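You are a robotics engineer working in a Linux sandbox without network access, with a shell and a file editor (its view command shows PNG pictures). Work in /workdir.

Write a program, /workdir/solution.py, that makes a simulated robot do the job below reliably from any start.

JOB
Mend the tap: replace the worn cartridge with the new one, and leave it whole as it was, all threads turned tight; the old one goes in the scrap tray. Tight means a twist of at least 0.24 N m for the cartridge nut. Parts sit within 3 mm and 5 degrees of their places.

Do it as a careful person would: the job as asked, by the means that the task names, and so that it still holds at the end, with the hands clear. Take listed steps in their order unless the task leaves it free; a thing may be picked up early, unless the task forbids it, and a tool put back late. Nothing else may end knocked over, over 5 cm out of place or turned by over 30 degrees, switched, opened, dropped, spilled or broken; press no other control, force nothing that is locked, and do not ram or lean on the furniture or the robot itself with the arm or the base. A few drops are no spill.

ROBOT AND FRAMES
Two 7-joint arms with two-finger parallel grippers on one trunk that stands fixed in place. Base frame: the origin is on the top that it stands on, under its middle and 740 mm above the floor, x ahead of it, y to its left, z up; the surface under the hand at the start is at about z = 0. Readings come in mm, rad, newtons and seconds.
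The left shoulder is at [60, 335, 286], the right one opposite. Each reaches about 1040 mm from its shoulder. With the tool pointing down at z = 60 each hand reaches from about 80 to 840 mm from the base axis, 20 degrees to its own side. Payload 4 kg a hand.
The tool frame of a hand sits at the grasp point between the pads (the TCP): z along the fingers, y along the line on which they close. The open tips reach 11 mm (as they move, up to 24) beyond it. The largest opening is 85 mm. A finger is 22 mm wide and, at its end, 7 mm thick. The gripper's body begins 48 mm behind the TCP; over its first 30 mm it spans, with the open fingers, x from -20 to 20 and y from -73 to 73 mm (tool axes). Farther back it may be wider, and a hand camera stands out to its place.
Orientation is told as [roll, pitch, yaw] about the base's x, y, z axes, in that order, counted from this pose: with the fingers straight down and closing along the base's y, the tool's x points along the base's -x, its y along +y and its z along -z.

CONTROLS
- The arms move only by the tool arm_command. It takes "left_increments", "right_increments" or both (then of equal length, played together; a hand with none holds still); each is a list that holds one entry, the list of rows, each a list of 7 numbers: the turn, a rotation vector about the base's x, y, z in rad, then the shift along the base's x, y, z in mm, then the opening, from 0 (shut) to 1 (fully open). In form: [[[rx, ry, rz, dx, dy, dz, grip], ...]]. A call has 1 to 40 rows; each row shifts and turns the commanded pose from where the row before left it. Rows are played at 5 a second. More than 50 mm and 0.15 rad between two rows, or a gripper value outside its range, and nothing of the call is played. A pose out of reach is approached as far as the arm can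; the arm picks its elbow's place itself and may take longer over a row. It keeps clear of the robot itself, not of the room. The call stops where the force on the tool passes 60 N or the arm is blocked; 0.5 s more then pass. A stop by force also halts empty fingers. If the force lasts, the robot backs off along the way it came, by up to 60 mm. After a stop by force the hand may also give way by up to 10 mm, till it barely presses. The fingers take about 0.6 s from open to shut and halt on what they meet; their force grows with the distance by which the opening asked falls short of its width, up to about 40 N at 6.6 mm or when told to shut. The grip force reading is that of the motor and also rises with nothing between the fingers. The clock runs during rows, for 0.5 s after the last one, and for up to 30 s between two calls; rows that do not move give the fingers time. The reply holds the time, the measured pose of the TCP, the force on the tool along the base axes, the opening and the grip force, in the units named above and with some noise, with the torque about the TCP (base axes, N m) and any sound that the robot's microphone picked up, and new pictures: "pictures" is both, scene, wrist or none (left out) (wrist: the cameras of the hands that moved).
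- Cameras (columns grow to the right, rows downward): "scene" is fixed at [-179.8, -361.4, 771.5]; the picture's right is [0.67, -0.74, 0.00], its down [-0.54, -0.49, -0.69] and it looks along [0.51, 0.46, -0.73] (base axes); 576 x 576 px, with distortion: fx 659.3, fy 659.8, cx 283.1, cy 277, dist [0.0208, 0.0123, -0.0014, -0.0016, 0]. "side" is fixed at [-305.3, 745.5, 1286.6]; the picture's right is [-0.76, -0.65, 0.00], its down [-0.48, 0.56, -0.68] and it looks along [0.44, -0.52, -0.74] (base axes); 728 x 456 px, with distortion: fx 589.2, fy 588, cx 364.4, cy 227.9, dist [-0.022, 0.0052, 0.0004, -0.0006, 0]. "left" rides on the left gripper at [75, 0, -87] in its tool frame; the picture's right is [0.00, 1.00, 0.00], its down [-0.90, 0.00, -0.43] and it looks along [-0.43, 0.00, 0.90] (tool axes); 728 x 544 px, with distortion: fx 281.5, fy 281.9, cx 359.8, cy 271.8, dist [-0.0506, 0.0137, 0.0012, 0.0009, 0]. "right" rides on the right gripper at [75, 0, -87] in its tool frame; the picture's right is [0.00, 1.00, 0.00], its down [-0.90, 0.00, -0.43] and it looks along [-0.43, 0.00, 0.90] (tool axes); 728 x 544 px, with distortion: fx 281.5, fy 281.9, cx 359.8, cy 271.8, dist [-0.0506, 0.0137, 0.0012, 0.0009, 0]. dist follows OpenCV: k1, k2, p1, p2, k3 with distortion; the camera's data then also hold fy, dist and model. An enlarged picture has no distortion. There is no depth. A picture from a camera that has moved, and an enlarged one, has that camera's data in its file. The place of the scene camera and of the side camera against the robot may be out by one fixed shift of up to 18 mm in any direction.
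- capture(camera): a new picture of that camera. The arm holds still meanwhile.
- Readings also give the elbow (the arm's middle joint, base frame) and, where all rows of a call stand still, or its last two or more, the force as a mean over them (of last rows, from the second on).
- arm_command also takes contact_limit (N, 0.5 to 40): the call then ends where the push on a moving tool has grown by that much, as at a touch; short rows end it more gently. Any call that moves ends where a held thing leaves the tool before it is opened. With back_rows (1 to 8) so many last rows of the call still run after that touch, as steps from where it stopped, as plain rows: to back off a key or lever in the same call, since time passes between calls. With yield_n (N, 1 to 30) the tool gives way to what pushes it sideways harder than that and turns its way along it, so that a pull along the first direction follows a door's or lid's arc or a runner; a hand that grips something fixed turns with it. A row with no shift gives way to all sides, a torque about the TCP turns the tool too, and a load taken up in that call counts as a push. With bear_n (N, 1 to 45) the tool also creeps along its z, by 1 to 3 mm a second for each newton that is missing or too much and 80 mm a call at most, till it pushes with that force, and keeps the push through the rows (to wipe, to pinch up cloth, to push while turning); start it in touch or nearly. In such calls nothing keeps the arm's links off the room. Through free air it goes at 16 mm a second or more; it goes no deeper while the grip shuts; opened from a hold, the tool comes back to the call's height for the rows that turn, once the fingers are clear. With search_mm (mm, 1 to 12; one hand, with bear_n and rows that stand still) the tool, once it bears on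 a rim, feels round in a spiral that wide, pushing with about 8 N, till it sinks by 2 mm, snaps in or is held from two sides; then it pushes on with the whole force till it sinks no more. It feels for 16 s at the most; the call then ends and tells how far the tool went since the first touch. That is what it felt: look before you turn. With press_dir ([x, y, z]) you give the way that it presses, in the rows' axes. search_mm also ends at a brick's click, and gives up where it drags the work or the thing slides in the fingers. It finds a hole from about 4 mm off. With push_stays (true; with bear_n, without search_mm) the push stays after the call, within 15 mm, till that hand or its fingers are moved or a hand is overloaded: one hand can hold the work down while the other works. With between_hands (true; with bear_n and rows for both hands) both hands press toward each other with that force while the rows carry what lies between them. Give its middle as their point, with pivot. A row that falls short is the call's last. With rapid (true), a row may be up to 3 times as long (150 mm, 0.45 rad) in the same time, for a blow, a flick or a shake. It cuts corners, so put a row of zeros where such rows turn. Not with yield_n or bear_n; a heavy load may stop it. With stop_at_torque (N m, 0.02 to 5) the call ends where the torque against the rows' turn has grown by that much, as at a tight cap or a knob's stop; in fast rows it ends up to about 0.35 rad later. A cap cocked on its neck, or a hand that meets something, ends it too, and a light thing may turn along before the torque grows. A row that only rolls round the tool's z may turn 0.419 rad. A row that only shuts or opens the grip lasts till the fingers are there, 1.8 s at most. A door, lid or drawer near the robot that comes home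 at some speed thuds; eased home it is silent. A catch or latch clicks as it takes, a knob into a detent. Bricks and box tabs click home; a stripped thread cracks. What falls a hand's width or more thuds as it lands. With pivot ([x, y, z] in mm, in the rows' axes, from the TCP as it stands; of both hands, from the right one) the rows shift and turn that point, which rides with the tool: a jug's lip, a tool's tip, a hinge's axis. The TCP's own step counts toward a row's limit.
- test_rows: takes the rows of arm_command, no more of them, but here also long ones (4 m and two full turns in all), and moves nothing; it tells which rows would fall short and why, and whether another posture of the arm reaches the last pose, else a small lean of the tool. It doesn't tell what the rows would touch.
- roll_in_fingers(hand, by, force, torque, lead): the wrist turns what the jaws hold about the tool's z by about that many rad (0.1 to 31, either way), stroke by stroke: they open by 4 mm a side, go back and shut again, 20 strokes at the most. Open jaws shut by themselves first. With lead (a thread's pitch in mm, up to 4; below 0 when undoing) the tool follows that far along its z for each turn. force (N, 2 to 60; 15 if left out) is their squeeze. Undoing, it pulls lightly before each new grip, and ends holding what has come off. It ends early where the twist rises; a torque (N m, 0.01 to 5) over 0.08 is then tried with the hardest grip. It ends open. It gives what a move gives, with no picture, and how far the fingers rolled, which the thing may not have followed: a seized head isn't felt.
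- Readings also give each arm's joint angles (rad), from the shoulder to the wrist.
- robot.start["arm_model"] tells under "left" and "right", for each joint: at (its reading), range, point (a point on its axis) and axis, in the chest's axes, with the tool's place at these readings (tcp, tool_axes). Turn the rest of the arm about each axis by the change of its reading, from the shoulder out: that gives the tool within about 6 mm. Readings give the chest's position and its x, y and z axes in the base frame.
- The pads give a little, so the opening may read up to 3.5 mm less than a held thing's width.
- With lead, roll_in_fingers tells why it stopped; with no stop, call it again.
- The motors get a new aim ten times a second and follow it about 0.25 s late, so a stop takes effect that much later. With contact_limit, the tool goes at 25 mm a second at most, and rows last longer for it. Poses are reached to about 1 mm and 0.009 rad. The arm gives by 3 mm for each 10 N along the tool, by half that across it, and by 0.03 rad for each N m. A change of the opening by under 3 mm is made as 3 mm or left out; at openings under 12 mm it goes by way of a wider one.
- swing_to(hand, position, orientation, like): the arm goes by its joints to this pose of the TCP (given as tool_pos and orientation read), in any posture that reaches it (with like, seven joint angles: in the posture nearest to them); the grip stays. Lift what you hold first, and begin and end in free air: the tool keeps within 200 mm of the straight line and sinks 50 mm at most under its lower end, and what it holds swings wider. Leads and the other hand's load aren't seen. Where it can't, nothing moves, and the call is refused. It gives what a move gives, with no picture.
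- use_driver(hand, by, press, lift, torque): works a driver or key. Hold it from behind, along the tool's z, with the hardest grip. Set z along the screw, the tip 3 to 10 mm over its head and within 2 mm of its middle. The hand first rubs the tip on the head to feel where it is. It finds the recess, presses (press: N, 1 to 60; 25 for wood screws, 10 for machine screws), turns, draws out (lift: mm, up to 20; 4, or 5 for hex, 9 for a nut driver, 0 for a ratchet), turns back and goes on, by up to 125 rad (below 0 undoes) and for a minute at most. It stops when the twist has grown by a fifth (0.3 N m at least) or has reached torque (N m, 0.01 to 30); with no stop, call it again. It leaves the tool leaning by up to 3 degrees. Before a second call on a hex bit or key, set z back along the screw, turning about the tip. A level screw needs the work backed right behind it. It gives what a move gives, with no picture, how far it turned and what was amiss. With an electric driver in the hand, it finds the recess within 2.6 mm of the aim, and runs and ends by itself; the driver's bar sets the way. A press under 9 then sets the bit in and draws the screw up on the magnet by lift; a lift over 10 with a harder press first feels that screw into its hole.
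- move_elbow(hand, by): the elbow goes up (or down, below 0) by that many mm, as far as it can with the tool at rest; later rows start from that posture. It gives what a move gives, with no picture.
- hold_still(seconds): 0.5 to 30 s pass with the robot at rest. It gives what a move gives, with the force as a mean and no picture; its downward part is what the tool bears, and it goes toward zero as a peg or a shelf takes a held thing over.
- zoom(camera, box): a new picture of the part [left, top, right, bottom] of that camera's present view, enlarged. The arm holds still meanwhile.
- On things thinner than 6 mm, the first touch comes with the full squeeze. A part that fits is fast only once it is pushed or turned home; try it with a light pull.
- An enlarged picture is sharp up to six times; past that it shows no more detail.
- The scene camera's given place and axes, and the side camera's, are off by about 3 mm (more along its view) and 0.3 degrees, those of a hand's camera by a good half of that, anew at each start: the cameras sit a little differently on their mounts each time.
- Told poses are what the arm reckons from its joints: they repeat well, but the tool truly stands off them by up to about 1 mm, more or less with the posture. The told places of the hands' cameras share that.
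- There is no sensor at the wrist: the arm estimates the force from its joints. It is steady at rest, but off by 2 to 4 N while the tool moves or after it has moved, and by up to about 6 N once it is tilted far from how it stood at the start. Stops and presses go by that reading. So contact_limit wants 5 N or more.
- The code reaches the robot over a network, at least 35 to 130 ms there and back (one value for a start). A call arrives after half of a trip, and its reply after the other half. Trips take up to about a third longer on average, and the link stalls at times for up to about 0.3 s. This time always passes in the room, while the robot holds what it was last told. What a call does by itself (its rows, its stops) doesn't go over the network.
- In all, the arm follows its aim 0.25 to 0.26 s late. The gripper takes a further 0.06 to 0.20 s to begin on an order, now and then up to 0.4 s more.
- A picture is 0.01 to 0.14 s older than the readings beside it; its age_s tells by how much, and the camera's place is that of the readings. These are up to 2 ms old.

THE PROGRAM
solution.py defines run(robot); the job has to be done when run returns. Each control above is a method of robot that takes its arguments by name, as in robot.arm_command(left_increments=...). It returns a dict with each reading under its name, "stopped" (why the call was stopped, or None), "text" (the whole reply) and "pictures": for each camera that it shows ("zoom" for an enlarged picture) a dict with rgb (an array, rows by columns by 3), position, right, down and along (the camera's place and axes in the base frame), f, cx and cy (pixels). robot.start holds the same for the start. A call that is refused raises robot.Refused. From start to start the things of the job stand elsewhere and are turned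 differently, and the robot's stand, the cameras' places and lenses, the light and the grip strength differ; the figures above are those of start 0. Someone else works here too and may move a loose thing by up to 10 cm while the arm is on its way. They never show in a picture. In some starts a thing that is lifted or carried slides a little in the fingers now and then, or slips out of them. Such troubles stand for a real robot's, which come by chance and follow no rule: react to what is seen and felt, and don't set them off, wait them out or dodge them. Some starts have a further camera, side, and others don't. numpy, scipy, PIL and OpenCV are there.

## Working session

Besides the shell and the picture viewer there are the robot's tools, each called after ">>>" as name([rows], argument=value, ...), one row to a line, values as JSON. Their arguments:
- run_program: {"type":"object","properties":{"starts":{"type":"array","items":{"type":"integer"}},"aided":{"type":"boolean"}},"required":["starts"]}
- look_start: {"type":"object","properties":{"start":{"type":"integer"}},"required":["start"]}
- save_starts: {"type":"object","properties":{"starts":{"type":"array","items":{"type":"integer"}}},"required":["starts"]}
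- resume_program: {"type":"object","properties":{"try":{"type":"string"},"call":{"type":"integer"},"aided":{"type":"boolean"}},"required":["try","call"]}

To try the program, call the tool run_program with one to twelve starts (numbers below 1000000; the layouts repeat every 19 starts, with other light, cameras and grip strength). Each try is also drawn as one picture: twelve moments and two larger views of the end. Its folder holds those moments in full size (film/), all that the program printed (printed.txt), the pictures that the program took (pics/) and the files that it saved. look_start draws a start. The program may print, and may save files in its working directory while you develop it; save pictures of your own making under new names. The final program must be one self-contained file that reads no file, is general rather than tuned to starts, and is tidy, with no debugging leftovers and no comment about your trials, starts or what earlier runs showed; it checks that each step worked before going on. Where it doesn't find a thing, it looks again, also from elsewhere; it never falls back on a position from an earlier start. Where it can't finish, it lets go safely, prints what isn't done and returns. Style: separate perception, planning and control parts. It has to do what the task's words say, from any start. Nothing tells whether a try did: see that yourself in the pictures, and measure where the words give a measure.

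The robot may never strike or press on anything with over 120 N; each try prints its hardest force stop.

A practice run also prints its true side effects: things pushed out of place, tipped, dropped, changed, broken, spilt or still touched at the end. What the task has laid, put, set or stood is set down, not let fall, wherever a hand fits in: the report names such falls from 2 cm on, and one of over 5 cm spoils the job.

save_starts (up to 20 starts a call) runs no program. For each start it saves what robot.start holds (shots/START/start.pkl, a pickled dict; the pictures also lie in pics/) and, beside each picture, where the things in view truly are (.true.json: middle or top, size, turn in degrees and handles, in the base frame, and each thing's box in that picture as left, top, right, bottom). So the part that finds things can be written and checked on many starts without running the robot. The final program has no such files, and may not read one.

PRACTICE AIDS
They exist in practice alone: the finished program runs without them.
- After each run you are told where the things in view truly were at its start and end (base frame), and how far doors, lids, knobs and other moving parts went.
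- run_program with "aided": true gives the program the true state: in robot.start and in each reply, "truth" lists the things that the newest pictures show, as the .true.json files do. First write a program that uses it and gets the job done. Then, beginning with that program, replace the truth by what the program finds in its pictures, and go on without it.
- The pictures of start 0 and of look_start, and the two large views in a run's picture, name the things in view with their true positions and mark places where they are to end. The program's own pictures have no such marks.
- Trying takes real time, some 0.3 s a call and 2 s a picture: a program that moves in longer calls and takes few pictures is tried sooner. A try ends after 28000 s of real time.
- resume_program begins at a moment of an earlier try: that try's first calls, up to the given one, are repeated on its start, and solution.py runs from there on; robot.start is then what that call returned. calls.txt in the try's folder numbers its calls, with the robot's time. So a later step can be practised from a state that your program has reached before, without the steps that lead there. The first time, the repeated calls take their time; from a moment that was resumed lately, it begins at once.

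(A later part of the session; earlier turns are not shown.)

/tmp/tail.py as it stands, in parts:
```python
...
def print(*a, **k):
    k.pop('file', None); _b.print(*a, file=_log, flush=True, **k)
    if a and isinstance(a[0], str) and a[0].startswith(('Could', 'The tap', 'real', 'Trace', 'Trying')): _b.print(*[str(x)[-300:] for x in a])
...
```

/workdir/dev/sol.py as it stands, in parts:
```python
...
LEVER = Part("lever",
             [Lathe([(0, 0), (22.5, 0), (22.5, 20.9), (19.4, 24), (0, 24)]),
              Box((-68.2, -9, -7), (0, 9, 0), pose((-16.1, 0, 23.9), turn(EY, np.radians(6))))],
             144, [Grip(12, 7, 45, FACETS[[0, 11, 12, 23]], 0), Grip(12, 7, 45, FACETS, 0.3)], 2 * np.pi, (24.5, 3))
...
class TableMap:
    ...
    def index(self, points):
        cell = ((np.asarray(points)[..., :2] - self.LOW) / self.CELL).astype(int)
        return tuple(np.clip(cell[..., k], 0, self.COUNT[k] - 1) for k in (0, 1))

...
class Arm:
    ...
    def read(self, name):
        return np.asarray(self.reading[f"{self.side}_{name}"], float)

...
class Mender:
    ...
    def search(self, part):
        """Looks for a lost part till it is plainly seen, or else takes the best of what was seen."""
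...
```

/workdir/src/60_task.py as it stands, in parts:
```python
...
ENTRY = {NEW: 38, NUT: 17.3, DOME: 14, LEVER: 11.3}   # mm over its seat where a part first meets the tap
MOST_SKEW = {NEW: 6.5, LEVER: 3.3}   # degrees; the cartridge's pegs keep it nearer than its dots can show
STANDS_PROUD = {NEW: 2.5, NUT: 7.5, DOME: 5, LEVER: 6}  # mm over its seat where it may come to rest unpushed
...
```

```bash
cd /workdir && cat > dev/skew.py <<'E'
import glob,re,sys,numpy as np
w=lambda a:(a+180)%360-180
for d in sorted(glob.glob(sys.argv[1])):
    try: T=open(d+'/log.txt').read()
    except: continue
    if '== step 8' not in T or '  survey' not in T: continue
    ty=float(re.search(r"survey \('\w+', '\([^|]*\|y([-\d.]+)",T)[1])
    s0=T[:T.index('== step 1')]
    l0=re.findall(r'standing LEVER \([^|]*\|y([-\d.]+)',s0)[0]
    s5=T[T.index('== step 4'):T.index('== step 5')]
    nl=re.findall(r'lower_to \S+ \([^|]*\|y([-\d.]+)',s5)[-1]; nf=re.findall(r'NEW \([^|]*\|y([-\d.]+)',s5)[-1]
    s8=T[T.index('== step 7'):]
    ll=re.findall(r'lower_to (\S+) \([^|]*\|y([-\d.]+)',s8)[-1]; lf=re.findall(r'LEVER \([^|]*\|y([-\d.]+)',s8)[-1]
    hy=re.findall(r"\{'contact_limit': 22\} \([^|]*\|y([-\d.]+) t([\d.]+)\) w([\d.]+)",s8)[-1]
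    print(d[5:],'lever0 %.1f | new put %.1f seen %.1f | lever put %.1f (proud %s) seen %.1f  hand %.0f t%s w%s'%(w(float(l0)-ty),w(float(nl)-ty),w(float(nf)-ty),w(float(ll[1])-ty),ll[0],w(float(lf)-ty),w(float(hy[0])-ty),hy[1],hy[2]))
E
python3 dev/skew.py 'runs/0[345]*'
```

```text
030_start15 lever0 0.4 | new put -0.3 seen -0.3 | lever put 0.3 (proud 2.55) seen 0.2  hand 171 t0.7 w44.3
030_start19 lever0 0.3 | new put -0.1 seen 1.5 | lever put 0.1 (proud 2.17) seen 0.1  hand 172 t0.2 w44.5
030_start24 lever0 0.2 | new put 0.0 seen -0.2 | lever put -0.1 (proud 1.96) seen -0.1  hand 172 t0.4 w44.3
030_start26 lever0 0.4 | new put 0.0 seen -1.8 | lever put -0.4 (proud 1.98) seen -0.8  hand -174 t0.8 w44.5
030_start27 lever0 -0.1 | new put 0.4 seen -1.5 | lever put 0.0 (proud 3.48) seen -0.1  hand -8 t0.3 w44.4
030_start28 lever0 -0.1 | new put 0.0 seen 0.6 | lever put 0.1 (proud 2.34) seen 0.1  hand -172 t0.4 w44.9
031_start38 lever0 0.3 | new put 0.1 seen 0.5 | lever put -0.1 (proud 1.49) seen 0.2  hand 171 t0.3 w44.4
031_start40 lever0 0.6 | new put -0.1 seen 1.0 | lever put 0.0 (proud 1.95) seen -0.7  hand -174 t0.2 w44.5
031_start42 lever0 -0.4 | new put 0.1 seen 1.8 | lever put 0.2 (proud 1.60) seen 0.8  hand -171 t0.0 w44.5
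031_start44 lever0 0.3 | new put -0.2 seen 0.8 | lever put -0.2 (proud 0.62) seen -0.4  hand -174 t0.2 w44.4
031_start48 lever0 -0.4 | new put -0.3 seen 1.3 | lever put 0.2 (proud 1.68) seen -1.8  hand -171 t177.2 w44.0
032_start39 lever0 0.7 | new put 0.3 seen -0.4 | lever put 0.1 (proud 3.16) seen -1.0  hand -173 t0.3 w44.4
032_start41 lever0 0.0 | new put 0.1 seen 0.6 | lever put -0.1 (proud 0.92) seen -0.2  hand 172 t0.5 w44.4
032_start45 lever0 0.1 | new put -0.1 seen -1.0 | lever put -0.3 (proud 1.71) seen -0.4  hand 170 t0.9 w44.5
032_start46 lever0 0.7 | new put 0.2 seen 1.4 | lever put 0.0 (proud 1.82) seen 0.2  hand -8 t0.4 w44.4
032_start51 lever0 0.2 | new put -0.1 seen -1.1 | lever put 0.1 (proud 0.97) seen -0.2  hand 170 t0.0 w44.6
032_start52 lever0 0.0 | new put 0.1 seen -0.1 | lever put -0.1 (proud 2.14) seen 0.5  hand 180 t0.0 w21.6
035_start50 lever0 -0.1 | new put -0.1 seen 1.8 | lever put 0.1 (proud 1.07) seen -0.3  hand -171 t2.3 w44.6
035_start53 lever0 0.0 | new put -0.1 seen -0.3 | lever put 0.2 (proud -0.86) seen -0.3  hand -173 t0.5 w44.4
035_start54 lever0 0.3 | new put -0.4 seen -1.1 | lever put 0.0 (proud 1.63) seen 0.2  hand 172 t0.3 w44.4
035_start55 lever0 -0.1 | new put -0.1 seen -0.2 | lever put 0.0 (proud 0.24) seen 0.0  hand -172 t0.2 w44.4
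035_start56 lever0 0.0 | new put -0.3 seen -0.4 | lever put -0.1 (proud 1.18) seen -0.2  hand 173 t0.2 w44.8
035_start57 lever0 0.0 | new put -0.1 seen 1.2 | lever put 0.1 (proud 0.12) seen 0.7  hand 172 t0.5 w44.6
035_start58 lever0 0.7 | new put -0.3 seen 0.2 | lever put 0.0 (proud 1.69) seen -0.8  hand -173 t0.4 w44.5
036_start59 lever0 0.6 | new put 0.4 seen 1.9 | lever put 0.1 (proud 1.33) seen -0.4  hand -174 t0.4 w44.4
036_start60 lever0 0.3 | new put -0.4 seen 0.9 | lever put -0.1 (proud 2.82) seen -0.2  hand 172 t0.5 w44.5
036_start61 lever0 -0.6 | new put 0.3 seen 3.1 | lever put -0.2 (proud 2.11) seen -0.9  hand -173 t0.4 w44.5
036_start62 lever0 0.1 | new put 0.3 seen 0.0 | lever put 0.4 (proud 0.59) seen 0.7  hand 172 t0.6 w44.5
036_start63 lever0 0.2 | new put 0.0 seen -0.1 | lever put -0.1 (proud 1.81) seen -0.3  hand 171 t0.8 w44.5
036_start64 lever0 0.3 | new put -0.1 seen -0.5 | lever put 0.2 (proud 0.70) seen 0.5  hand 172 t0.3 w44.5
036_start65 lever0 0.1 | new put 0.0 seen 1.0 | lever put 0.2 (proud 1.05) seen 0.1  hand 172 t1.1 w44.6
038_start66 lever0 -0.2 | new put 0.0 seen 1.4 | lever put -0.3 (proud 2.88) seen 0.2  hand -172 t0.5 w44.5
038_start67 lever0 0.2 | new put 0.1 seen -1.6 | lever put 0.0 (proud 1.58) seen 0.7  hand 172 t0.6 w44.3
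038_start68 lever0 0.4 | new put -0.1 seen 3.0 | lever put 0.1 (proud 1.59) seen -0.2  hand 173 t0.0 w44.8
038_start69 lever0 0.6 | new put -0.1 seen 1.2 | lever put 0.1 (proud 3.75) seen 0.8  hand -172 t0.5 w44.5
038_start70 lever0 0.1 | new put 0.0 seen -3.1 | lever put -0.4 (proud 0.81) seen -1.4  hand -174 t0.5 w44.5
038_start72 lever0 0.3 | new put 0.2 seen -1.4 | lever put 0.2 (proud 2.51) seen -0.7  hand -174 t1.0 w44.5
044_start73 lever0 0.0 | new put -0.1 seen -1.1 | lever put 0.0 (proud -0.59) seen 0.4  hand 171 t0.5 w44.5
044_start74 lever0 -0.1 | new put -0.1 seen 2.6 | lever put 0.3 (proud 0.51) seen 0.7  hand -171 t0.3 w44.6
044_start75 lever0 0.0 | new put 0.0 seen -1.2 | lever put -0.1 (proud -0.36) seen -0.2  hand 170 t1.8 w43.9
044_start76 lever0 0.2 | new put -0.3 seen 1.1 | lever put 0.0 (proud 1.66) seen 0.6  hand 171 t0.4 w44.5
044_start77 lever0 0.7 | new put 0.2 seen 0.8 | lever put 0.3 (proud 1.02) seen -0.7  hand -173 t0.4 w44.5
044_start79 lever0 0.3 | new put 0.2 seen 1.1 | lever put 0.0 (proud 1.02) seen -0.1  hand 172 t0.0 w44.5
049_start80 lever0 -0.5 | new put -0.1 seen 1.2 | lever put 0.3 (proud 0.68) seen -1.6  hand -172 t0.3 w44.5
049_start81 lever0 0.2 | new put 0.2 seen -0.4 | lever put 0.1 (proud 1.61) seen -0.1  hand 172 t0.1 w44.4
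049_start82 lever0 0.1 | new put 0.1 seen 0.4 | lever put -0.1 (proud 0.11) seen -1.2  hand 9 t0.7 w44.5
049_start83 lever0 0.3 | new put -0.3 seen -1.6 | lever put 0.3 (proud 0.92) seen 0.4  hand 8 t1.5 w44.5
049_start84 lever0 -0.1 | new put 0.1 seen -1.8 | lever put -0.2 (proud 3.71) seen 0.0  hand -8 t0.3 w44.4
049_start85 lever0 -0.2 | new put 0.1 seen 2.7 | lever put -0.2 (proud 1.32) seen 0.4  hand -172 t0.0 w44.5
049_start86 lever0 0.8 | new put 0.1 seen 3.9 | lever put 0.0 (proud 1.32) seen -0.7  hand -180 t0.1 w21.9
050_start87 lever0 0.1 | new put -0.1 seen -1.1 | lever put -0.2 (proud 1.47) seen 0.2  hand 171 t0.3 w44.5
050_start88 lever0 0.8 | new put 0.0 seen 2.2 | lever put 0.4 (proud 1.75) seen 0.7  hand -171 t0.2 w44.3
050_start89 lever0 0.0 | new put -0.1 seen -3.5 | lever put 0.2 (proud 0.93) seen 1.0  hand 172 t0.6 w44.4
050_start91 lever0 0.4 | new put -0.1 seen -2.3 | lever put 0.3 (proud 2.50) seen -0.5  hand -173 t0.9 w44.4
050_start92 lever0 0.3 | new put -0.4 seen -0.8 | lever put 0.0 (proud 2.07) seen 0.3  hand 172 t0.5 w44.3
050_start93 lever0 0.0 | new put -0.1 seen -1.8 | lever put 0.0 (proud 2.07) seen 0.4  hand -172 t0.4 w44.5
051_start71 lever0 0.4 | new put 0.1 seen 0.7 | lever put 0.0 (proud 0.78) seen -0.2  hand 169 t1.0 w44.2
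051_start90 lever0 0.0 | new put 0.0 seen 3.4 | lever put 0.0 (proud 2.53) seen 0.6  hand 173 t1.0 w44.4
051_start94 lever0 0.4 | new put 0.2 seen 0.0 | lever put 0.0 (proud 2.20) seen -0.1  hand 172 t0.2 w44.4
051_start95 lever0 0.3 | new put -0.2 seen 0.1 | lever put 0.0 (proud 1.51) seen 0.2  hand 171 t0.8 w44.3
051_start96 lever0 0.7 | new put 0.0 seen 0.2 | lever put 0.2 (proud 2.67) seen -0.5  hand -171 t177.3 w43.9
051_start97 lever0 0.6 | new put 0.0 seen 3.0 | lever put 0.1 (proud 1.86) seen -3.3  hand -174 t0.3 w44.0
051_start98 lever0 0.3 | new put -0.1 seen 0.6 | lever put 0.3 (proud 2.01) seen 0.5  hand 171 t0.0 w44.4
```

```bash
cd /workdir && n=$(grep -n "184 mm" runs/051_start71/log.txt | head -1 | cut -d: -f1); sed -n "$((n-32)),$((n+25))p" runs/051_start71/log.txt | sed 's/F\[[^]]*\]//' | cut -c1-330
```

```text
    t415 r arm_ {} (354.59 -183.99 153.42|y104.3 t0.8) w49.9  q[ 0.61  0.27  0.2   2.11 -0.1   0.77 -1.67]  
    t420 r arm_ {} (354.37 -183.15 153.33|y-15.9 t1.1) w49.9  q[-0.15  0.39 -0.77  2.08  0.35  0.81  2.04]  
    t420 r arm_ {} (352.86 -185.04 152.32|y-15.8 t0.0) w49.9  q[-0.14  0.38 -0.76  2.1   0.36  0.8   2.02]  
    t421 r arm_ {} (353.86 -183.44 152.82|y-15.9 t0.0) w49.9  q[-0.13  0.38 -0.76  2.09  0.36  0.8   2.01]  
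    t423 r arm_ {} (353.56 -184.14 153.12|y-15.8 t0.0) w33.9  q[-0.14  0.38 -0.76  2.09  0.36  0.81  2.02]  
    t427 r arm_ {'stop_at_torque': 0.5} (353.79 -184.10 152.72|y-162.5 t0.4) w33.9  q[ 0.34  0.28 -0.15  2.1   0.06  0.76 -0.21] stopped in row 19 (right hand): the torque grew by the amount asked; the commanded pose is now the m 
    t428 r arm_ {} (353.79 -184.09 152.72|y-160.7 t0.4) w49.9  q[ 0.33  0.28 -0.15  2.1   0.06  0.76 -0.18]  
    t431 r arm_ {} (352.85 -184.35 152.62|y-40.7 t0.3) w49.9  q[-0.05  0.35 -0.65  2.1   0.3   0.79  1.65]  
    t432 r arm_ {} (353.66 -183.46 152.42|y-42.5 t0.3) w49.9  q[-0.06  0.35 -0.64  2.1   0.29  0.78  1.63]  
    t432 r arm_ {} (354.06 -184.75 153.32|y-42.5 t0.3) w49.9  q[-0.05  0.34 -0.64  2.1   0.3   0.78  1.62]  
    t434 r arm_ {} (354.26 -184.65 152.92|y-42.5 t0.1) w33.9  q[-0.05  0.34 -0.64  2.1   0.29  0.78  1.62]  
    t434 r arm_ {'stop_at_torque': 0.5} (354.46 -184.95 152.92|y-43.8 t0.1) w33.9  q[-0.05  0.34 -0.64  2.1   0.29  0.78  1.61] stopped in row 3 (right hand): the torque grew by the amount asked; the commanded pose is now the me 
    t436 r arm_ {} (354.46 -184.95 152.82|y-43.2 t0.1) w49.9  q[-0.05  0.34 -0.64  2.1   0.29  0.78  1.61]  
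    t437 r arm_ {} (354.36 -184.85 213.42|y-43.2 t0.2) w49.9  q[-0.13  0.23 -0.69  1.99  0.18  0.98  1.73]  
== step 6 done (screw the nut tight) call 279 t=437
  grasp ('DOME', ('w48 p0 c0.0', '(594.36 -524.86 25.36|y172.5 t0.0)')) [0.4s]
    t443 r arm_ {} (594.06 -525.52 84.72|y172.7 t0.1) w49.9  q[-0.33  0.83  0.05  1.34 -0.04  0.98  0.26]  
    t444 r arm_ {} (595.06 -525.52 84.72|y172.7 t0.1) w64.0  q[-0.33  0.83  0.05  1.34 -0.04  0.98  0.26]  
  #35 standing DOME (594.56 -525.38 -0.00|y0.0 t0.0) s=0.00  [0.1s]
Trying again: the dome cover is not where it was.
    t446 r arm_ {} (595.23 -525.10 84.76|y172.7 t0.1) w72.0  q[-0.33  0.83  0.05  1.34 -0.04  0.98  0.26]  
    t447 r arm_ {} (594.33 -524.80 145.46|y172.7 t0.0) w72.0  q[-0.33  0.75  0.05  1.28 -0.04  1.12  0.25]  
    t448 r arm_ {} (594.23 -524.80 145.56|y172.7 t0.0) w85.0  q[-0.33  0.75  0.05  1.28 -0.04  1.12  0.25]  
    t453 r arm_ {} (594.08 -525.87 144.66|y22.6 t0.0) w85.0  q[ 0.    0.82  0.69  1.3  -0.52  1.2  -2.03]  
    t458 r arm_ {} (594.68 -525.76 144.97|y160.3 t0.3) w85.0  q[-0.3   0.75  0.1   1.28 -0.07  1.11  0.05]  
    t462 r arm_ {} (594.41 -525.29 144.82|y-85.3 t0.2) w85.0  q[-0.56  0.79 -0.4   1.26  0.31  1.14  1.79]  
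  #36 anyhow DOME (620.12 -558.97 24.30|y95.1 t116.8) s=0.03  [1.9s]
    t472 r arm_ {} (355.80 -185.71 329.65|y69.4 t0.3) w85.0  q[ 0.42  0.06 -0.03  1.73  0.01  1.36 -2.39]  
    t477 r arm_ {} (356.00 -183.93 329.22|y-153.3 t0.3) w84.8  q[ 0.32  0.06 -0.15  1.73  0.02  1.36 -0.01]  
    t482 r arm_ {} (356.22 -186.07 330.06|y-15.6 t0.5) w85.0  q[ 0.21  0.06 -0.26  1.73  0.03  1.35  2.39]  
    t491 r arm_ {} (652.23 -540.60 330.26|y42.9 t0.1) w85.0  q[-0.22  0.91  0.67  0.39 -0.55  1.91 -1.92]  
    t494 r arm_ {} (656.56 -577.81 328.36|y23.8 t0.1) w85.0  q[-0.39  1.06  0.04  0.02 -0.04  2.06 -2.33]  ['right hand out of reach, approached as far as the arm can: row 3 (row 3: joint 4, 6 at its end (1 is at the shoulder); short by 9.0 mm and 0.07 rad)']
Trying again: the hand ended 184 mm and 0.07 rad from its aim.
    t495 r arm_ {} (656.56 -577.71 328.56|y23.8 t0.1) w85.0  q[-0.39  1.06  0.04  0.02 -0.04  2.06 -2.33]  
    t496 r arm_ {} (656.66 -577.51 329.36|y23.8 t0.2) w85.0  q[-0.39  1.06  0.04  0.02 -0.04  2.06 -2.33]  
    t497 r arm_ {} (656.56 -577.41 329.26|y23.8 t0.1) w85.0  q[-0.39  1.06  0.04  0.02 -0.04  2.06 -2.33]  
    t500 r arm_ {} (594.06 -524.91 144.56|y22.7 t0.0) w85.0  q[-0.34  0.75  0.03  1.28 -0.02  1.11 -2.38]  
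    t505 r arm_ {} (594.12 -524.64 145.10|y160.2 t0.2) w85.0  q[-0.63  0.83 -0.56  1.26  0.45  1.18 -0.3 ]  
    t509 r arm_ {} (593.87 -524.41 145.05|y-85.2 t0.0) w85.0  q[-0.79  0.97 -0.99  1.26  0.8   1.32  1.48]  
  #37 anyhow DOME (619.79 -558.16 24.59|y91.8 t114.7) s=0.03  [1.7s]
    t514 r move {'by': 300} (594.49 -525.11 145.70|y-85.3 t0.3) w85.0  q[-0.41  0.76 -0.1   1.27  0.08  1.12  1.95]  ['right hand out of reach, approached as far as the arm can: row 1']
    t521 r arm_ {} (356.60 -186.57 329.80|y69.2 t0.5) w85.0  q[ 0.65  0.06  0.22  1.73 -0.01  1.36 -2.36]  
    t526 r arm_ {} (356.92 -182.59 328.59|y-153.1 t0.1) w85.0  q[ 0.53  0.06  0.08  1.73 -0.01  1.36  0.02]  
    t531 r arm_ {} (356.93 -186.27 329.85|y-15.7 t0.2) w85.0  q[ 0.41  0.05 -0.04  1.74  0.    1.35  2.42]  
    t541 r arm_ {} (647.60 -585.83 330.13|y41.9 t0.1) w85.0  q[-0.34  1.    0.8   0.18 -0.73  2.01 -1.92]  
    t543 r arm_ {} (648.00 -586.33 145.03|y42.0 t0.0) w85.0  q[-0.1   1.03  0.87  0.92 -0.72  1.44 -1.64]  
    t547 r arm_ {} (647.88 -586.07 145.24|y156.6 t0.2) w84.8  q[-0.23  0.95  0.49  0.92 -0.41  1.34  0.21]  
    t552 r arm_ {} (647.59 -586.19 144.68|y-65.6 t0.4) w85.0  q[-0.42  0.94 -0.02  0.9   0.03  1.31  2.4 ]  
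  #38 anyhow DOME (651.31 -580.75 0.14|y-179.9 t0.2) s=0.73  [0.4s]
  grasp ('DOME', ('w48 p0 c0.0', '(651.31 -580.75 25.36|y67.6 t0.0)')) [0.9s]
    t560 r arm_ {} (650.55 -580.34 85.08|y67.4 t0.3) w84.8  q[-0.11  1.07  0.76  0.99 -0.68  1.3  -1.21]  
    t562 r arm_ {} (650.45 -580.34 86.27|y67.4 t0.1) w64.0  q[-0.11  1.07  0.76  0.99 -0.68  1.3  -1.21]  
  #39 standing DOME (651.21 -580.37 -0.00|y179.9 t0.0) s=0.78  [0.1s]
    t563 r arm_ {} (651.80 -580.08 56.63|y67.5 t0.2) w64.0  q[-0.11  1.1   0.74  1.01 -0.69  1.25 -1.2 ]  
    t565 r arm_ {'contact_limit': 9} (651.20 -580.88 25.23|y67.5 t0.0) w64.0  q[-0.11  1.15  0.75  1.04 -0.73  1.19 -1.17]  
    t566 r arm_ {} (651.20 -579.68 25.13|y67.5 t0.0) w64.0  q[-0.1   1.15  0.75  1.05 -0.73  1.19 -1.17]  
    t566 r arm_ {} (651.00 -580.97 25.23|y68.0 t0.2) w64.0  q[-0.11  1.15  0.75  1.03 -0.73  1.2  -1.17]  
    t568 r arm_ {} (651.10 -580.97 25.13|y68.0 t0.2) w46.4  q[-0.11  1.15  0.75  1.03 -0.73  1.2  -1.17]  
```

```bash
cd /workdir && sed -i 's/MOST_SKEW = {NEW: 6.5, LEVER: 3.3}/MOST_SKEW = {NEW: 6.5, LEVER: 2.3}/' src/60_task.py && ./build.sh && cp -r src dev/src_052
```

```text
(no output)
```

>>> run_program(starts=[99,100,101,102,103,104,105])

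```text
start 99: the program ran to its end; ended at 916 s after 549 calls; force stops 0; side effects: none; picture: runs/052_start99/film.png
truly, at the start (base frame, mm): new cartridge middle [499.0, -266.0, 34.0], turned 74.0 degrees; dome cover middle [270.0, -30.0, 134.0], turned -90.0 degrees; tap lever middle [239.0, -30.0, 160.0], turned -90.0 degrees; scrap top [53.0, -142.0, 4.0], turned -105.0 degrees; leaflet middle [582.0, 164.0, 133.0], turned -79.0 degrees
truly, at the end (base frame, mm): new cartridge middle [270.0, -30.0, 121.0], turned -90.0 degrees; dome cover middle [270.0, -30.0, 134.0], turned -117.0 degrees; tap lever middle [239.0, -30.0, 160.0], turned -91.0 degrees; worn cartridge middle [44.0, -133.0, 22.0], turned 128.0 degrees; scrap top [53.0, -142.0, 4.0], turned -105.0 degrees; scrap tray middle [53.0, -142.0, 15.0], turned -105.0 degrees; leaflet middle [582.0, 164.0, 133.0], turned -79.0 degrees
Trying again: the cartridge nut has slipped out of the fingers.
Trying again: the worn cartridge has slipped out of the fingers.
Trying again: the new cartridge is not where it was.
Trying again: the dome cover has slipped out of the fingers.
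Trying again: the dome cover has slipped out of the fingers.
The tap is mended.
real 1377s cpu 89s calls 352 mem 448 MB

start 100: the program ran to its end; ended at 485 s after 320 calls; force stops 0; side effects: none; picture: runs/052_start100/film.png
truly, at the start (base frame, mm): new cartridge middle [339.0, -117.0, 34.0], turned 54.0 degrees; dome cover middle [320.0, 20.0, 134.0], turned -90.0 degrees; tap lever middle [289.0, 20.0, 160.0], turned -90.0 degrees; scrap top [149.0, -21.0, 4.0], turned -72.0 degrees; leaflet middle [575.0, 222.0, 133.0], turned -98.0 degrees
truly, at the end (base frame, mm): new cartridge middle [320.0, 20.0, 121.0], turned -91.0 degrees; dome cover middle [320.0, 20.0, 134.0], turned -91.0 degrees; tap lever middle [289.0, 20.0, 160.0], turned -89.0 degrees; worn cartridge middle [149.0, -23.0, 38.0], turned -119.0 degrees; scrap top [149.0, -21.0, 4.0], turned -72.0 degrees; scrap tray middle [149.0, -21.0, 15.0], turned -72.0 degrees; leaflet middle [575.0, 222.0, 133.0], turned -98.0 degrees
The tap is mended.
real 873s cpu 27s calls 234 mem 463 MB

start 101: the program ran to its end; ended at 713 s after 451 calls; force stops 0; side effects: none; picture: runs/052_start101/film.png
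truly, at the start (base frame, mm): new cartridge middle [272.0, -8.0, 34.0], turned -170.0 degrees; dome cover middle [320.0, 120.0, 134.0], turned -90.0 degrees; tap lever middle [289.0, 120.0, 160.0], turned -90.0 degrees; scrap top [194.0, -139.0, 4.0], turned -63.0 degrees; leaflet middle [563.0, 340.0, 133.0], turned -83.0 degrees
truly, at the end (base frame, mm): new cartridge middle [320.0, 120.0, 121.0], turned -91.0 degrees; dome cover middle [320.0, 120.0, 134.0], turned 142.0 degrees; tap lever middle [289.0, 120.0, 160.0], turned -91.0 degrees; worn cartridge middle [193.0, -139.0, 38.0], turned -105.0 degrees; scrap top [194.0, -139.0, 4.0], turned -63.0 degrees; leaflet middle [563.0, 340.0, 133.0], turned -83.0 degrees; scrap tray middle [194.0, -139.0, 15.0], turned -63.0 degrees
Trying again: the dome cover has slipped out of the fingers.
Trying again: the lever has slipped out of the fingers.
The tap is mended.
real 1183s cpu 85s calls 307 mem 449 MB

start 102: the program ran to its end; ended at 486 s after 316 calls; force stops 0; side effects: none; picture: runs/052_start102/film.png
truly, at the start (base frame, mm): new cartridge middle [526.0, -124.0, 34.0], turned 44.0 degrees; dome cover middle [320.0, 120.0, 134.0], turned -90.0 degrees; tap lever middle [289.0, 120.0, 160.0], turned -90.0 degrees; scrap top [163.0, -150.0, 4.0], turned -78.0 degrees
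truly, at the end (base frame, mm): new cartridge middle [320.0, 120.0, 121.0], turned -90.0 degrees; cartridge nut middle [320.0, 120.0, 130.0], turned -106.0 degrees; dome cover middle [320.0, 120.0, 134.0], turned -90.0 degrees; tap lever middle [289.0, 120.0, 160.0], turned -90.0 degrees; worn cartridge middle [162.0, -151.0, 38.0], turned -121.0 degrees; scrap top [163.0, -150.0, 4.0], turned -78.0 degrees; leaflet middle [624.0, 337.0, 133.0], turned -102.0 degrees; scrap tray middle [163.0, -150.0, 15.0], turned -78.0 degrees
The tap is mended.
real 893s cpu 26s calls 231 mem 454 MB

start 103: the program ran to its end; ended at 575 s after 358 calls; force stops 0; side effects: none; picture: runs/052_start103/film.png
truly, at the start (base frame, mm): new cartridge middle [250.0, -147.0, 17.0], turned -138.0 degrees; dome cover middle [240.0, 71.0, 134.0], turned -135.0 degrees; tap lever middle [218.0, 93.0, 160.0], turned -135.0 degrees; scrap top [84.0, 164.0, 4.0], turned -114.0 degrees; leaflet middle [623.0, -31.0, 133.0], turned -141.0 degrees
truly, at the end (base frame, mm): new cartridge middle [240.0, 71.0, 121.0], turned -134.0 degrees; dome cover middle [240.0, 71.0, 134.0], turned -134.0 degrees; tap lever middle [218.0, 93.0, 160.0], turned -134.0 degrees; worn cartridge middle [99.0, 157.0, 38.0], turned -159.0 degrees; scrap top [84.0, 164.0, 4.0], turned -114.0 degrees; scrap tray middle [84.0, 164.0, 15.0], turned -114.0 degrees; leaflet middle [623.0, -31.0, 133.0], turned -141.0 degrees; pine offcut middle [226.0, -424.0, 10.0], turned -136.0 degrees
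The tap is mended.
real 996s cpu 36s calls 263 mem 460 MB

start 104: the program ran to its end; ended at 589 s after 401 calls; force stops 0; side effects: none; picture: runs/052_start104/film.png
truly, at the start (base frame, mm): new cartridge middle [217.0, -106.0, 34.0], turned -130.0 degrees; dome cover middle [320.0, -80.0, 134.0], turned -90.0 degrees; tap lever middle [289.0, -80.0, 160.0], turned -90.0 degrees; scrap top [69.0, -157.0, 4.0], turned -101.0 degrees; leaflet middle [632.0, 102.0, 133.0], turned -99.0 degrees; pine offcut middle [660.0, -440.0, 10.0], turned -91.0 degrees
truly, at the end (base frame, mm): new cartridge middle [320.0, -80.0, 121.0], turned -87.0 degrees; cartridge nut middle [320.0, -80.0, 130.0], turned 129.0 degrees; dome cover middle [320.0, -80.0, 134.0], turned -90.0 degrees; tap lever middle [289.0, -81.0, 160.0], turned -89.0 degrees; worn cartridge middle [70.0, -158.0, 38.0], turned -104.0 degrees; scrap top [69.0, -157.0, 4.0], turned -101.0 degrees; scrap tray middle [69.0, -157.0, 15.0], turned -101.0 degrees; leaflet middle [632.0, 102.0, 133.0], turned -99.0 degrees
Trying again: the fingers did not close on the cartridge nut as they should.
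Trying again: the lever has slipped out of the fingers.
The tap is mended.
real 985s cpu 41s calls 277 mem 471 MB

start 105: the program ran to its end; ended at 559 s after 360 calls; force stops 0; side effects: none; picture: runs/052_start105/film.png
truly, at the start (base frame, mm): new cartridge middle [347.0, 77.0, 34.0], turned -86.0 degrees; dome cover middle [320.0, 220.0, 134.0], turned -90.0 degrees; tap lever middle [289.0, 220.0, 160.0], turned -90.0 degrees; scrap top [44.0, 169.0, 4.0], turned -79.0 degrees; leaflet middle [606.0, 405.0, 133.0], turned -100.0 degrees
truly, at the end (base frame, mm): new cartridge middle [320.0, 220.0, 121.0], turned -89.0 degrees; dome cover middle [320.0, 220.0, 134.0], turned -91.0 degrees; tap lever middle [289.0, 220.0, 160.0], turned -90.0 degrees; worn cartridge middle [45.0, 169.0, 38.0], turned -76.0 degrees; scrap top [44.0, 169.0, 4.0], turned -79.0 degrees; leaflet middle [606.0, 405.0, 133.0], turned -100.0 degrees; scrap tray middle [44.0, 169.0, 15.0], turned -79.0 degrees
Trying again: the lever is not where it was.
The tap is mended.
real 931s cpu 35s calls 262 mem 452 MB
```

```bash
cd /workdir; n=$(grep -n "did not close" runs/052_start104/log.txt | head -1 | cut -d: -f1); sed -n "$((n-28)),$((n+40))p" runs/052_start104/log.txt | sed 's/F\[[^]]*\]//; s/q\[[^]]*\]//' | cut -c1-200
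```

```text
    t257 l arm_ {} (218.86 -105.24 96.95|y102.6 t0.0) w39.3    
    t259 l arm_ {'contact_limit': 9} (217.86 -104.84 64.55|y102.6 t0.0) w39.3    
    t260 l arm_ {} (218.16 -105.34 64.85|y102.6 t0.3) w39.3    
    t261 l arm_ {} (218.17 -105.44 64.95|y102.1 t0.3) w23.6    
    t264 l arm_ {} (218.47 -105.54 125.05|y102.1 t0.3) w23.6    
  #25 held NEW (218.62 -104.76 59.18|y-43.0 t0.9) s=0.70 moved [-0.84  0.02  0.96] [ 0.07 -0.82  2.99] [0.2s]
    t267 l arm_ {} (321.62 -78.52 212.58|y145.2 t0.5) w23.6    
  #26 held NEW (320.89 -78.80 146.48|y0.1 t0.0) s=0.69 moved [ 0.03 -0.   -0.01] [ 0.02  0.04 -0.03] [0.2s]
    t268 l arm_ {'contact_limit': 12} (321.02 -79.06 198.58|y145.1 t0.5) w23.6    
  #27 held NEW (320.35 -79.19 133.14|y0.1 t0.0) s=0.69 moved [-0.04  0.    0.1 ] [ 0.02  0.06 -0.01] [0.2s]
    t269 l arm_ {} (321.76 -80.34 199.94|y145.1 t0.6) w23.6    
    t270 l arm_ {} (321.06 -79.44 198.34|y145.1 t0.6) w23.6    
    t276 l arm_ {'contact_limit': 6} (320.65 -79.34 152.44|y145.1 t0.7) w23.6    
  lower_to -0.56 (320.26 -79.32 86.44|y0.0 t0.0) [8.6s]
    t277 l arm_ {} (320.45 -79.34 152.35|y145.1 t0.9) w39.3    
    t278 l arm_ {} (320.35 -78.24 210.95|y145.1 t1.0) w39.3    
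    t279 l arm_ {} (320.35 -78.34 210.85|y145.1 t1.0) w60.4    
  #28 near NEW (321.08 -79.66 87.00|y1.9 t0.3) s=0.68  [0.1s]
== step 5 done (put in the new cartridge) call 211 t=279
  grasp ('NUT', ('w34 p0 c0.0', '(380.87 100.30 29.37|y149.7 t0.0)')) [0.2s]
    t283 l arm_ {} (381.05 100.90 88.71|y149.5 t0.5) w60.4    
    t284 l arm_ {} (381.05 100.90 89.91|y149.5 t0.4) w50.3    
  #29 standing NUT (380.99 100.38 0.00|y29.6 t0.0) s=0.79  [0.2s]
    t285 l arm_ {} (380.69 100.49 60.74|y149.9 t0.0) w50.3    
    t287 l arm_ {'contact_limit': 9} (380.69 99.88 29.34|y149.3 t0.0) w50.3    
    t288 l arm_ {} (381.39 100.39 29.64|y149.8 t0.1) w50.3    
    t288 l arm_ {} (381.49 100.49 29.53|y149.9 t0.3) w50.3    
    t290 l arm_ {} (381.49 100.49 29.33|y149.9 t0.3) w0.0    
Trying again: the fingers did not close on the cartridge nut as they should.
    t291 l arm_ {} (381.49 100.49 29.33|y149.9 t0.3) w29.9    
    t292 l arm_ {} (380.89 100.49 89.83|y149.8 t0.3) w29.9    
    t294 l arm_ {} (381.09 100.39 89.33|y149.8 t0.3) w85.0    
    t298 l arm_ {} (379.90 99.07 144.74|y28.7 t0.0) w85.0    
    t302 l arm_ {} (380.32 101.14 144.98|y143.9 t0.2) w85.0    
    t307 l arm_ {} (379.55 100.35 145.30|y-78.7 t0.2) w85.0    
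  #30 anyhow NUT (357.39 122.05 1.70|y29.7 t5.8) s=0.07  [3.3s]
    t319 l arm_ {} (328.66 -55.42 328.64|y23.1 t0.3) w85.0    
    t321 l arm_ {} (315.23 -78.38 328.94|y-16.0 t0.5) w85.0    
    t325 l arm_ {} (316.59 -78.46 330.78|y121.8 t0.1) w85.0    
    t330 l arm_ {} (314.72 -78.91 329.39|y-100.6 t0.0) w85.0    
    t339 l arm_ {} (331.24 149.81 144.98|y31.0 t0.1) w85.0    
    t343 l arm_ {} (331.18 148.27 144.64|y145.5 t0.0) w85.0    
    t348 l arm_ {} (331.20 148.06 145.16|y-77.3 t0.1) w85.0    
  #31 anyhow NUT (334.85 150.11 0.34|y150.4 t0.2) s=0.74  [0.6s]
  grasp ('NUT', ('w34 p0 c0.0', '(334.85 150.11 29.37|y-149.6 t0.0)')) [0.2s]
    t351 l move {'by': 300} (332.97 147.60 145.53|y-77.3 t0.4) w85.0    ['left hand out of reach, approached as far as the arm can: row 1']
    t355 l arm_ {} (334.75 149.66 88.43|y-149.5 t0.0) w85.0    
    t356 l arm_ {} (334.65 149.66 88.63|y-149.5 t0.0) w50.3    
  #32 standing NUT (334.74 150.03 0.00|y150.4 t0.0) s=0.72  [0.2s]
    t357 l arm_ {} (334.51 149.87 61.32|y-149.5 t0.0) w50.3    
    t359 l arm_ {'contact_limit': 9} (334.91 150.37 29.82|y-149.5 t0.1) w50.3    
    t360 l arm_ {} (334.21 149.76 28.83|y-150.0 t0.6) w50.3    
    t360 l arm_ {} (335.21 150.47 30.02|y-149.6 t0.2) w50.3    
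    t362 l arm_ {} (334.91 150.47 29.91|y-149.5 t0.2) w34.0    
    t365 l arm_ {} (334.41 150.37 90.61|y-149.5 t0.2) w34.0    
  #33 held NUT (334.77 150.23 61.37|y150.3 t0.7) s=0.72 moved [ 0.81  0.06 -0.77] [ 0.   -0.77  0.06] [0.3s]
    t371 l arm_ {} (320.61 -79.66 210.33|y60.3 t0.5) w34.0    
  #34 held NUT (321.45 -80.00 177.72|y0.2 t0.3) s=0.76 moved [0.54 0.01 3.  ] [-0.    0.25 -0.07] [0.3s]
    t373 l arm_ {} (322.13 -78.48 214.76|y59.9 t0.2) w34.0    
  #35 held NUT (321.60 -79.51 182.61|y-0.2 t0.0) s=0.76 moved [-0.    0.   -0.01] [-0.   -0.   -0.02] [0.3s]
    t375 l arm_ {'contact_limit': 12} (321.19 -78.29 179.05|y59.8 t0.7) w34.0    
  #36 held NUT (320.72 -79.59 147.15|y-0.2 t0.0) s=0.77 moved [-0.04  0.01  0.05] [-0.01  0.04  0.01] [0.3s]
    t377 l arm_ {} (321.99 -78.84 179.43|y59.9 t0.1) w34.0    
    t380 l arm_ {'contact_limit': 6} (322.09 -78.93 158.03|y60.4 t0.0) w34.0   stopped in row 14 (left hand): the force on the tool changed by as much as was asked; the commanded  
  lower_to 3.84 (321.49 -79.81 125.84|y0.3 t0.0) [3.2s]
    t381 l arm_ {} (322.09 -78.93 157.93|y60.4 t0.0) w50.0    
    t383 l arm_ {} (321.69 -79.03 218.03|y60.4 t0.0) w50.0    
    t384 l arm_ {} (321.69 -79.13 217.83|y60.4 t0.0) w60.0    
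  #37 near NUT (320.65 -79.84 126.04|y0.4 t0.5) s=0.89  [0.1s]
```

```bash
cd /workdir && grep -v "^    t" runs/052_start99/log.txt | cut -c1-170; grep -B3 -A3 "worn cartridge has slipped" runs/052_start99/log.txt | cut -c1-300
```

```text
  calibrate 9 [ 0.81 -0.32 -0.46] [-0.07  0.05  0.04] [270.33 -29.93] 0.16
  #1 anyhow NEW (499.14 -266.25 -0.90|y164.6 t0.2) s=0.60  [1.1s]
  survey ('right', '(270.33 -29.93 0.00|y-0.0 t0.0)', {'SPOUT': '(270.33 -29.93 0.00|y-34.0 t0.0)', 'BLOCK': '(340.67 -259.31 0.00|y-0.0 t0.0)', 'LEAFLET': '(489.60 145.4
== step 0 done (find the tap, the tray and the new cartridge) call 44 t=65
  parking (74, [(350, 170, 1.2), (310, 210, 1.9), (410, -490, 2.1)]) [0.0s]
  grasp ('LEVER', ('w45 p0 c0.0', '(270.33 -29.93 170.79|y-172.5 t0.0)')) [0.1s]
  #2 standing LEVER (270.22 -29.78 144.00|y0.7 t0.0) s=0.69  [0.4s]
  #3 held LEVER (269.48 -29.99 204.59|y0.7 t0.7) s=0.56 moved [-0.35 -0.04  0.53] [-0.02 -0.73  0.1 ] [0.3s]
  parking (74, [(350, 170, 1.2), (310, 210, 1.9), (410, -490, 2.1)]) [0.0s]
  #4 held LEVER (350.36 171.32 59.56|y30.1 t0.0) s=0.69 moved [ 0.7  -0.15 -0.84] [-0.01  0.33 -0.13] [0.2s]
  #5 held LEVER (350.74 168.96 12.15|y30.2 t0.0) s=0.66 moved [ 0.07 -0.07 -0.08] [-0.01  0.14 -0.1 ] [0.2s]
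  lower_to 0.04 (350.33 169.91 0.04|y30.1 t0.0) [5.9s]
  #6 standing LEVER (350.73 170.26 -0.00|y29.9 t0.0) s=0.73  [0.4s]
== step 1 done (take off the lever) call 65 t=95
  parking (96, [(410, -490, 2.1), (410, -430, 2.4), (430, 70, 3.2)]) [0.0s]
  grasp ('DOME', ('w48 p0 c0.0', '(270.33 -29.93 150.56|y-127.5 t0.0)')) [0.4s]
  #7 standing DOME (270.40 -29.60 125.20|y0.1 t0.0) s=0.66  [0.1s]
  #8 held DOME (270.26 -29.74 184.84|y-0.6 t0.0) s=0.75 moved [-0.01 -0.26  0.32] [ 0.03 -0.09  0.58] [0.2s]
  parking (96, [(410, -490, 2.1), (410, -430, 2.4), (430, 70, 3.2)]) [0.0s]
  #9 held DOME (409.46 -489.79 59.57|y-91.5 t0.0) s=0.76 moved [ 0.05 -0.09  0.06] [-0.01  0.4   1.65] [0.1s]
  #10 held DOME (410.76 -489.72 11.72|y-90.4 t0.0) s=0.75 moved [ 0.13 -0.03 -0.15] [0.   0.27 0.51] [0.2s]
  lower_to 0.52 (409.83 -490.16 0.52|y-89.9 t0.0) [4.2s]
  #11 standing DOME (409.98 -489.81 -0.00|y-90.3 t0.0) s=0.77  [0.1s]
== step 2 done (take off the dome cover) call 87 t=124
  parking (96, [(430, 70, 3.2), (190, 170, 3.4), (430, 10, 3.6)]) [0.0s]
  grasp ('NUT', ('w34 p0 c0.0', '(270.33 -29.93 151.37|y-120.0 t0.0)')) [0.2s]
  #12 standing NUT (270.13 -29.73 122.00|y0.1 t0.0) s=0.86  [0.2s]
Trying again: the cartridge nut has slipped out of the fingers.
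  #13 anyhow NUT (270.41 -30.21 124.77|y-120.7 t0.6) s=0.79  [1.1s]
  parking (96, [(430, 70, 3.2), (190, 170, 3.4), (430, 10, 3.6)]) [0.0s]
  grasp ('NUT', ('w34 p0 c0.0', '(270.34 -29.92 154.13|y-120.7 t0.6)')) [0.2s]
  #14 near NUT (270.39 -29.50 125.61|y-120.7 t0.4) s=0.87  [0.1s]
  #15 held NUT (270.07 -29.92 193.13|y-0.6 t0.1) s=0.70 moved [-0.01 -0.28  0.16] [-0.05 -0.4  -0.27] [0.2s]
  parking (96, [(430, 70, 3.2), (190, 170, 3.4), (430, 10, 3.6)]) [0.0s]
  #16 held NUT (430.25 68.99 60.39|y-119.9 t0.0) s=0.73 moved [-0.08 -0.1   0.16] [-0.03 -0.23  0.13] [0.3s]
  #17 held NUT (430.58 70.11 12.07|y-120.4 t0.0) s=0.73 moved [-0.01 -0.03  0.02] [-0.01  0.04 -0.03] [0.2s]
  lower_to 0.07 (430.88 70.69 0.07|y-119.9 t0.0) [4.1s]
  #18 standing NUT (430.78 70.98 0.00|y-120.1 t0.0) s=0.82  [0.2s]
== step 3 done (unscrew the nut) call 179 t=290
  grasp ('WORN', ('w24 p15 c0.5', '(273.47 -25.83 155.27|y-127.5 t165.0)')) [4.5s]
  #19 standing WORN (270.72 -29.09 87.00|y1.7 t0.0) s=0.59  [0.2s]
  #20 held WORN (268.86 -32.41 145.83|y-2.5 t1.8) s=0.56 moved [-1.27 -0.35  1.38] [ 1.   -1.76  4.1 ] [0.2s]
Trying again: the worn cartridge has slipped out of the fingers.
  #21 anyhow WORN (131.10 1.70 16.99|y153.4 t90.6) s=0.46  [4.6s]
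  #22 anyhow WORN (119.30 7.12 24.27|y160.0 t111.7) s=0.25  [5.0s]
  #23 anyhow WORN (622.56 -368.22 3.77|y32.1 t59.8) s=0.09  [4.7s]
  #24 anyhow WORN (595.71 -676.31 6.20|y136.2 t94.2) s=0.18  [4.9s]
  #25 anyhow WORN (694.60 -310.25 24.06|y161.8 t119.7) s=0.15  [5.0s]
  grasp ('WORN', ('w35 p105 c0.1', '(115.55 11.36 31.97|y153.2 t164.2)')) [3.8s]
  #26 near WORN (132.27 0.56 18.27|y152.6 t89.9) s=0.59  [0.1s]
  grasp ('WORN', ('w35 p90 c0.2', '(115.19 15.37 34.45|y152.7 t159.4)')) [2.8s]
  #27 near WORN (131.83 1.13 18.04|y153.4 t90.5) s=0.60  [0.1s]
  #28 held WORN (141.75 29.94 100.88|y154.5 t91.8) s=0.59 moved [-3.29 -0.21  3.3 ] [-0.01  1.27  0.29] [0.2s]
  #29 held WORN (80.26 -105.73 76.23|y-161.9 t74.1) s=0.58 moved [-0.14 -0.04  0.1 ] [ 0.   -0.25 -0.31] [0.2s]
  #30 held WORN (66.51 -115.65 31.36|y-161.7 t74.0) s=0.59 moved [-0.11  0.03  0.07] [ 0.   -0.09  0.22] [0.2s]
  lower_to -2.14 (66.58 -116.00 17.54|y-161.8 t74.4) [3.8s]
  #31 anyhow WORN (71.21 -112.01 21.60|y37.3 t90.5) s=0.55  [6.7s]
== step 4 done (put the worn cartridge in the scrap tray) call 308 t=518
  grasp ('NEW', ('w24 p0 c0.0', '(499.14 -266.25 64.95|y142.1 t0.0)')) [0.3s]
  #32 standing NEW (499.38 -266.33 0.00|y163.3 t0.0) s=0.01  [0.3s]
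Trying again: the new cartridge is not where it was.
  #33 anyhow NEW (557.70 -282.84 29.29|y139.4 t115.5) s=0.14  [5.5s]
  #34 anyhow NEW (520.39 -212.87 -0.44|y162.9 t0.3) s=0.58  [1.1s]
  grasp ('NEW', ('w24 p0 c0.0', '(520.39 -212.87 64.95|y140.4 t0.0)')) [0.3s]
  #35 standing NEW (520.52 -212.97 -0.00|y162.6 t0.0) s=0.65  [0.3s]
  #36 held NEW (520.03 -211.90 59.86|y162.0 t1.2) s=0.67 moved [-0.97 -0.23  0.65] [-0.41 -1.2   0.54] [0.2s]
  #37 held NEW (271.25 -30.36 146.55|y-6.4 t0.0) s=0.72 moved [-0.2  -0.11 -0.08] [-0.02  0.47  6.07] [0.2s]
  #38 held NEW (270.16 -30.13 132.82|y-0.4 t0.0) s=0.71 moved [ 0.09 -0.03 -0.14] [-0.07  0.05  0.42] [0.2s]
  lower_to -1.08 (270.58 -30.13 85.92|y0.1 t0.0) [7.5s]
  #39 near NEW (269.90 -30.10 86.58|y0.8 t0.3) s=0.68  [0.2s]
== step 5 done (put in the new cartridge) call 368 t=628
  grasp ('NUT', ('w34 p0 c0.0', '(430.78 70.98 29.37|y179.9 t0.0)')) [0.2s]
  #40 standing NUT (431.13 71.00 0.00|y-120.0 t0.0) s=0.80  [0.2s]
  #41 held NUT (431.48 70.79 60.63|y-119.8 t0.4) s=0.72 moved [-0.23 -0.27  0.13] [-0.03 -0.52 -0.22] [0.3s]
  #42 held NUT (270.29 -29.55 180.99|y-0.4 t0.0) s=0.70 moved [-0.01 -0.08  0.04] [-0.01 -0.05  0.05] [0.3s]
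  #43 held NUT (270.48 -29.32 147.73|y-0.0 t0.0) s=0.74 moved [ 0.01 -0.04 -0.04] [0.   0.08 0.06] [0.3s]
  lower_to 2.73 (269.93 -29.99 124.73|y0.1 t0.0) [4.4s]
  #44 near NUT (270.06 -29.69 125.21|y-0.3 t0.6) s=0.87  [0.1s]
  grasp ('NUT', ('w34 p0 c0.0', '(270.25 -29.90 154.58|y-60.3 t0.6)')) [0.2s]
  #45 near NUT (270.20 -29.54 125.52|y-0.3 t0.5) s=0.86  [0.1s]
== step 6 done (screw the nut tight) call 435 t=755
  grasp ('DOME', ('w48 p0 c0.0', '(409.98 -489.81 25.36|y157.5 t0.0)')) [0.5s]
  #46 standing DOME (409.82 -489.62 -0.00|y-89.9 t0.0) s=0.75  [0.1s]
Trying again: the dome cover has slipped out of the fingers.
  #47 anyhow DOME (410.34 -489.14 -0.16|y90.3 t0.3) s=0.71  [0.5s]
  grasp ('DOME', ('w48 p0 c0.0', '(410.34 -489.14 25.36|y-97.2 t0.0)')) [1.4s]
  #48 standing DOME (409.89 -489.59 0.00|y90.6 t0.0) s=0.76  [0.1s]
  #49 held DOME (409.75 -488.85 60.75|y88.2 t0.6) s=0.75 moved [ 0.2  -0.28 -1.33] [-0.03  0.66  2.08] [0.2s]
Trying again: the dome cover has slipped out of the fingers.
  #50 anyhow DOME (395.08 -166.26 0.14|y-90.2 t0.2) s=0.71  [0.5s]
  grasp ('DOME', ('w48 p15 c0.1', '(394.51 -170.46 26.03|y82.3 t165.0)')) [0.3s]
  #51 standing DOME (395.17 -166.30 0.00|y-90.7 t0.0) s=0.81  [0.1s]
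  #52 held DOME (394.77 -167.08 60.23|y-90.5 t0.2) s=0.71 moved [ 0.45 -0.25 -0.42] [-0.    0.18  0.28] [0.2s]
  #53 held DOME (285.81 -31.24 183.01|y-0.2 t0.0) s=0.77 moved [-0.12 -0.08  0.12] [ 0.    0.02 -0.02] [0.2s]
  #54 held DOME (271.09 -29.98 147.16|y0.9 t0.0) s=0.79 moved [ 0.01 -0.01  0.07] [ 0.    0.14 -0.56] [0.2s]
  lower_to 1.09 (270.47 -29.88 126.29|y-0.0 t0.0) [3.8s]
  #55 standing DOME (270.90 -30.02 125.20|y-0.2 t0.0) s=0.65  [0.1s]
== step 7 done (push on the dome cover) call 524 t=884
  grasp ('LEVER', ('w45 p0 c0.0', '(350.73 170.26 26.79|y-142.6 t0.0)')) [0.1s]
  #56 standing LEVER (350.64 170.17 -0.00|y29.9 t0.0) s=0.72  [0.3s]
  #57 held LEVER (349.56 169.55 60.12|y29.6 t0.4) s=0.68 moved [-0.51 -0.18  0.36] [-0.01 -0.36  0.28] [0.2s]
  #58 held LEVER (270.17 -30.40 203.44|y0.1 t0.1) s=0.56 moved [-0.36 -0.03  0.4 ] [-0.01  0.03 -0.18] [0.2s]
  #59 held LEVER (270.80 -30.00 163.53|y0.4 t0.2) s=0.58 moved [ 0.56 -0.04 -0.56] [-0.01  0.36 -0.15] [0.2s]
  lower_to 1.73 (269.94 -30.46 145.73|y0.3 t0.0) [2.9s]
  #60 standing LEVER (270.20 -29.87 144.00|y-0.9 t0.0) s=0.72  [0.3s]
== step 8 done (push on the lever) call 548 t=914
The tap is mended.
real 1377s cpu 89s calls 352 mem 448 MB
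    t307 r arm_ {} (273.30 -25.95 216.03|y-125.6 t165.0) w23.5 F[-0.7  0.8  2.2] q[ 1.03  0.43  0.11  1.65 -0.04  1.32  0.04]  
  #20 held WORN (268.86 -32.41 145.83|y-2.5 t1.8) s=0.56 moved [-1.27 -0.35  1.38] [ 1.   -1.76  4.1 ] [0.2s]
    t309 r arm_ {} (137.55 -55.04 214.95|y-108.5 t166.4) w0.0 F[0.8 1.6 3. ] q[ 1.27  0.24 -0.02  1.94 -0.01  1.2  -0.03] stopped in row 6 (right hand): the held thing left the tool; the commanded pose is now the measured  ['heard: thud']
Trying again: the worn cartridge has slipped out of the fingers.
    t310 r arm_ {} (137.65 -54.94 214.85|y-108.6 t166.3) w29.9 F[0.6 1.5 3.1] q[ 1.27  0.24 -0.02  1.93 -0.01  1.2  -0.03]  
    t311 r arm_ {} (141.05 -45.44 258.95|y-108.5 t166.4) w29.9 F[-0.1  1.1  1.7] q[ 1.26  0.21 -0.02  1.82 -0.01  1.35 -0.03]  
    t313 r arm_ {} (141.05 -45.54 259.05|y-108.6 t166.3) w85.0 F[0.  0.9 1.8] q[ 1.26  0.21 -0.02  1.82 -0.01  1.36 -0.03]  
```

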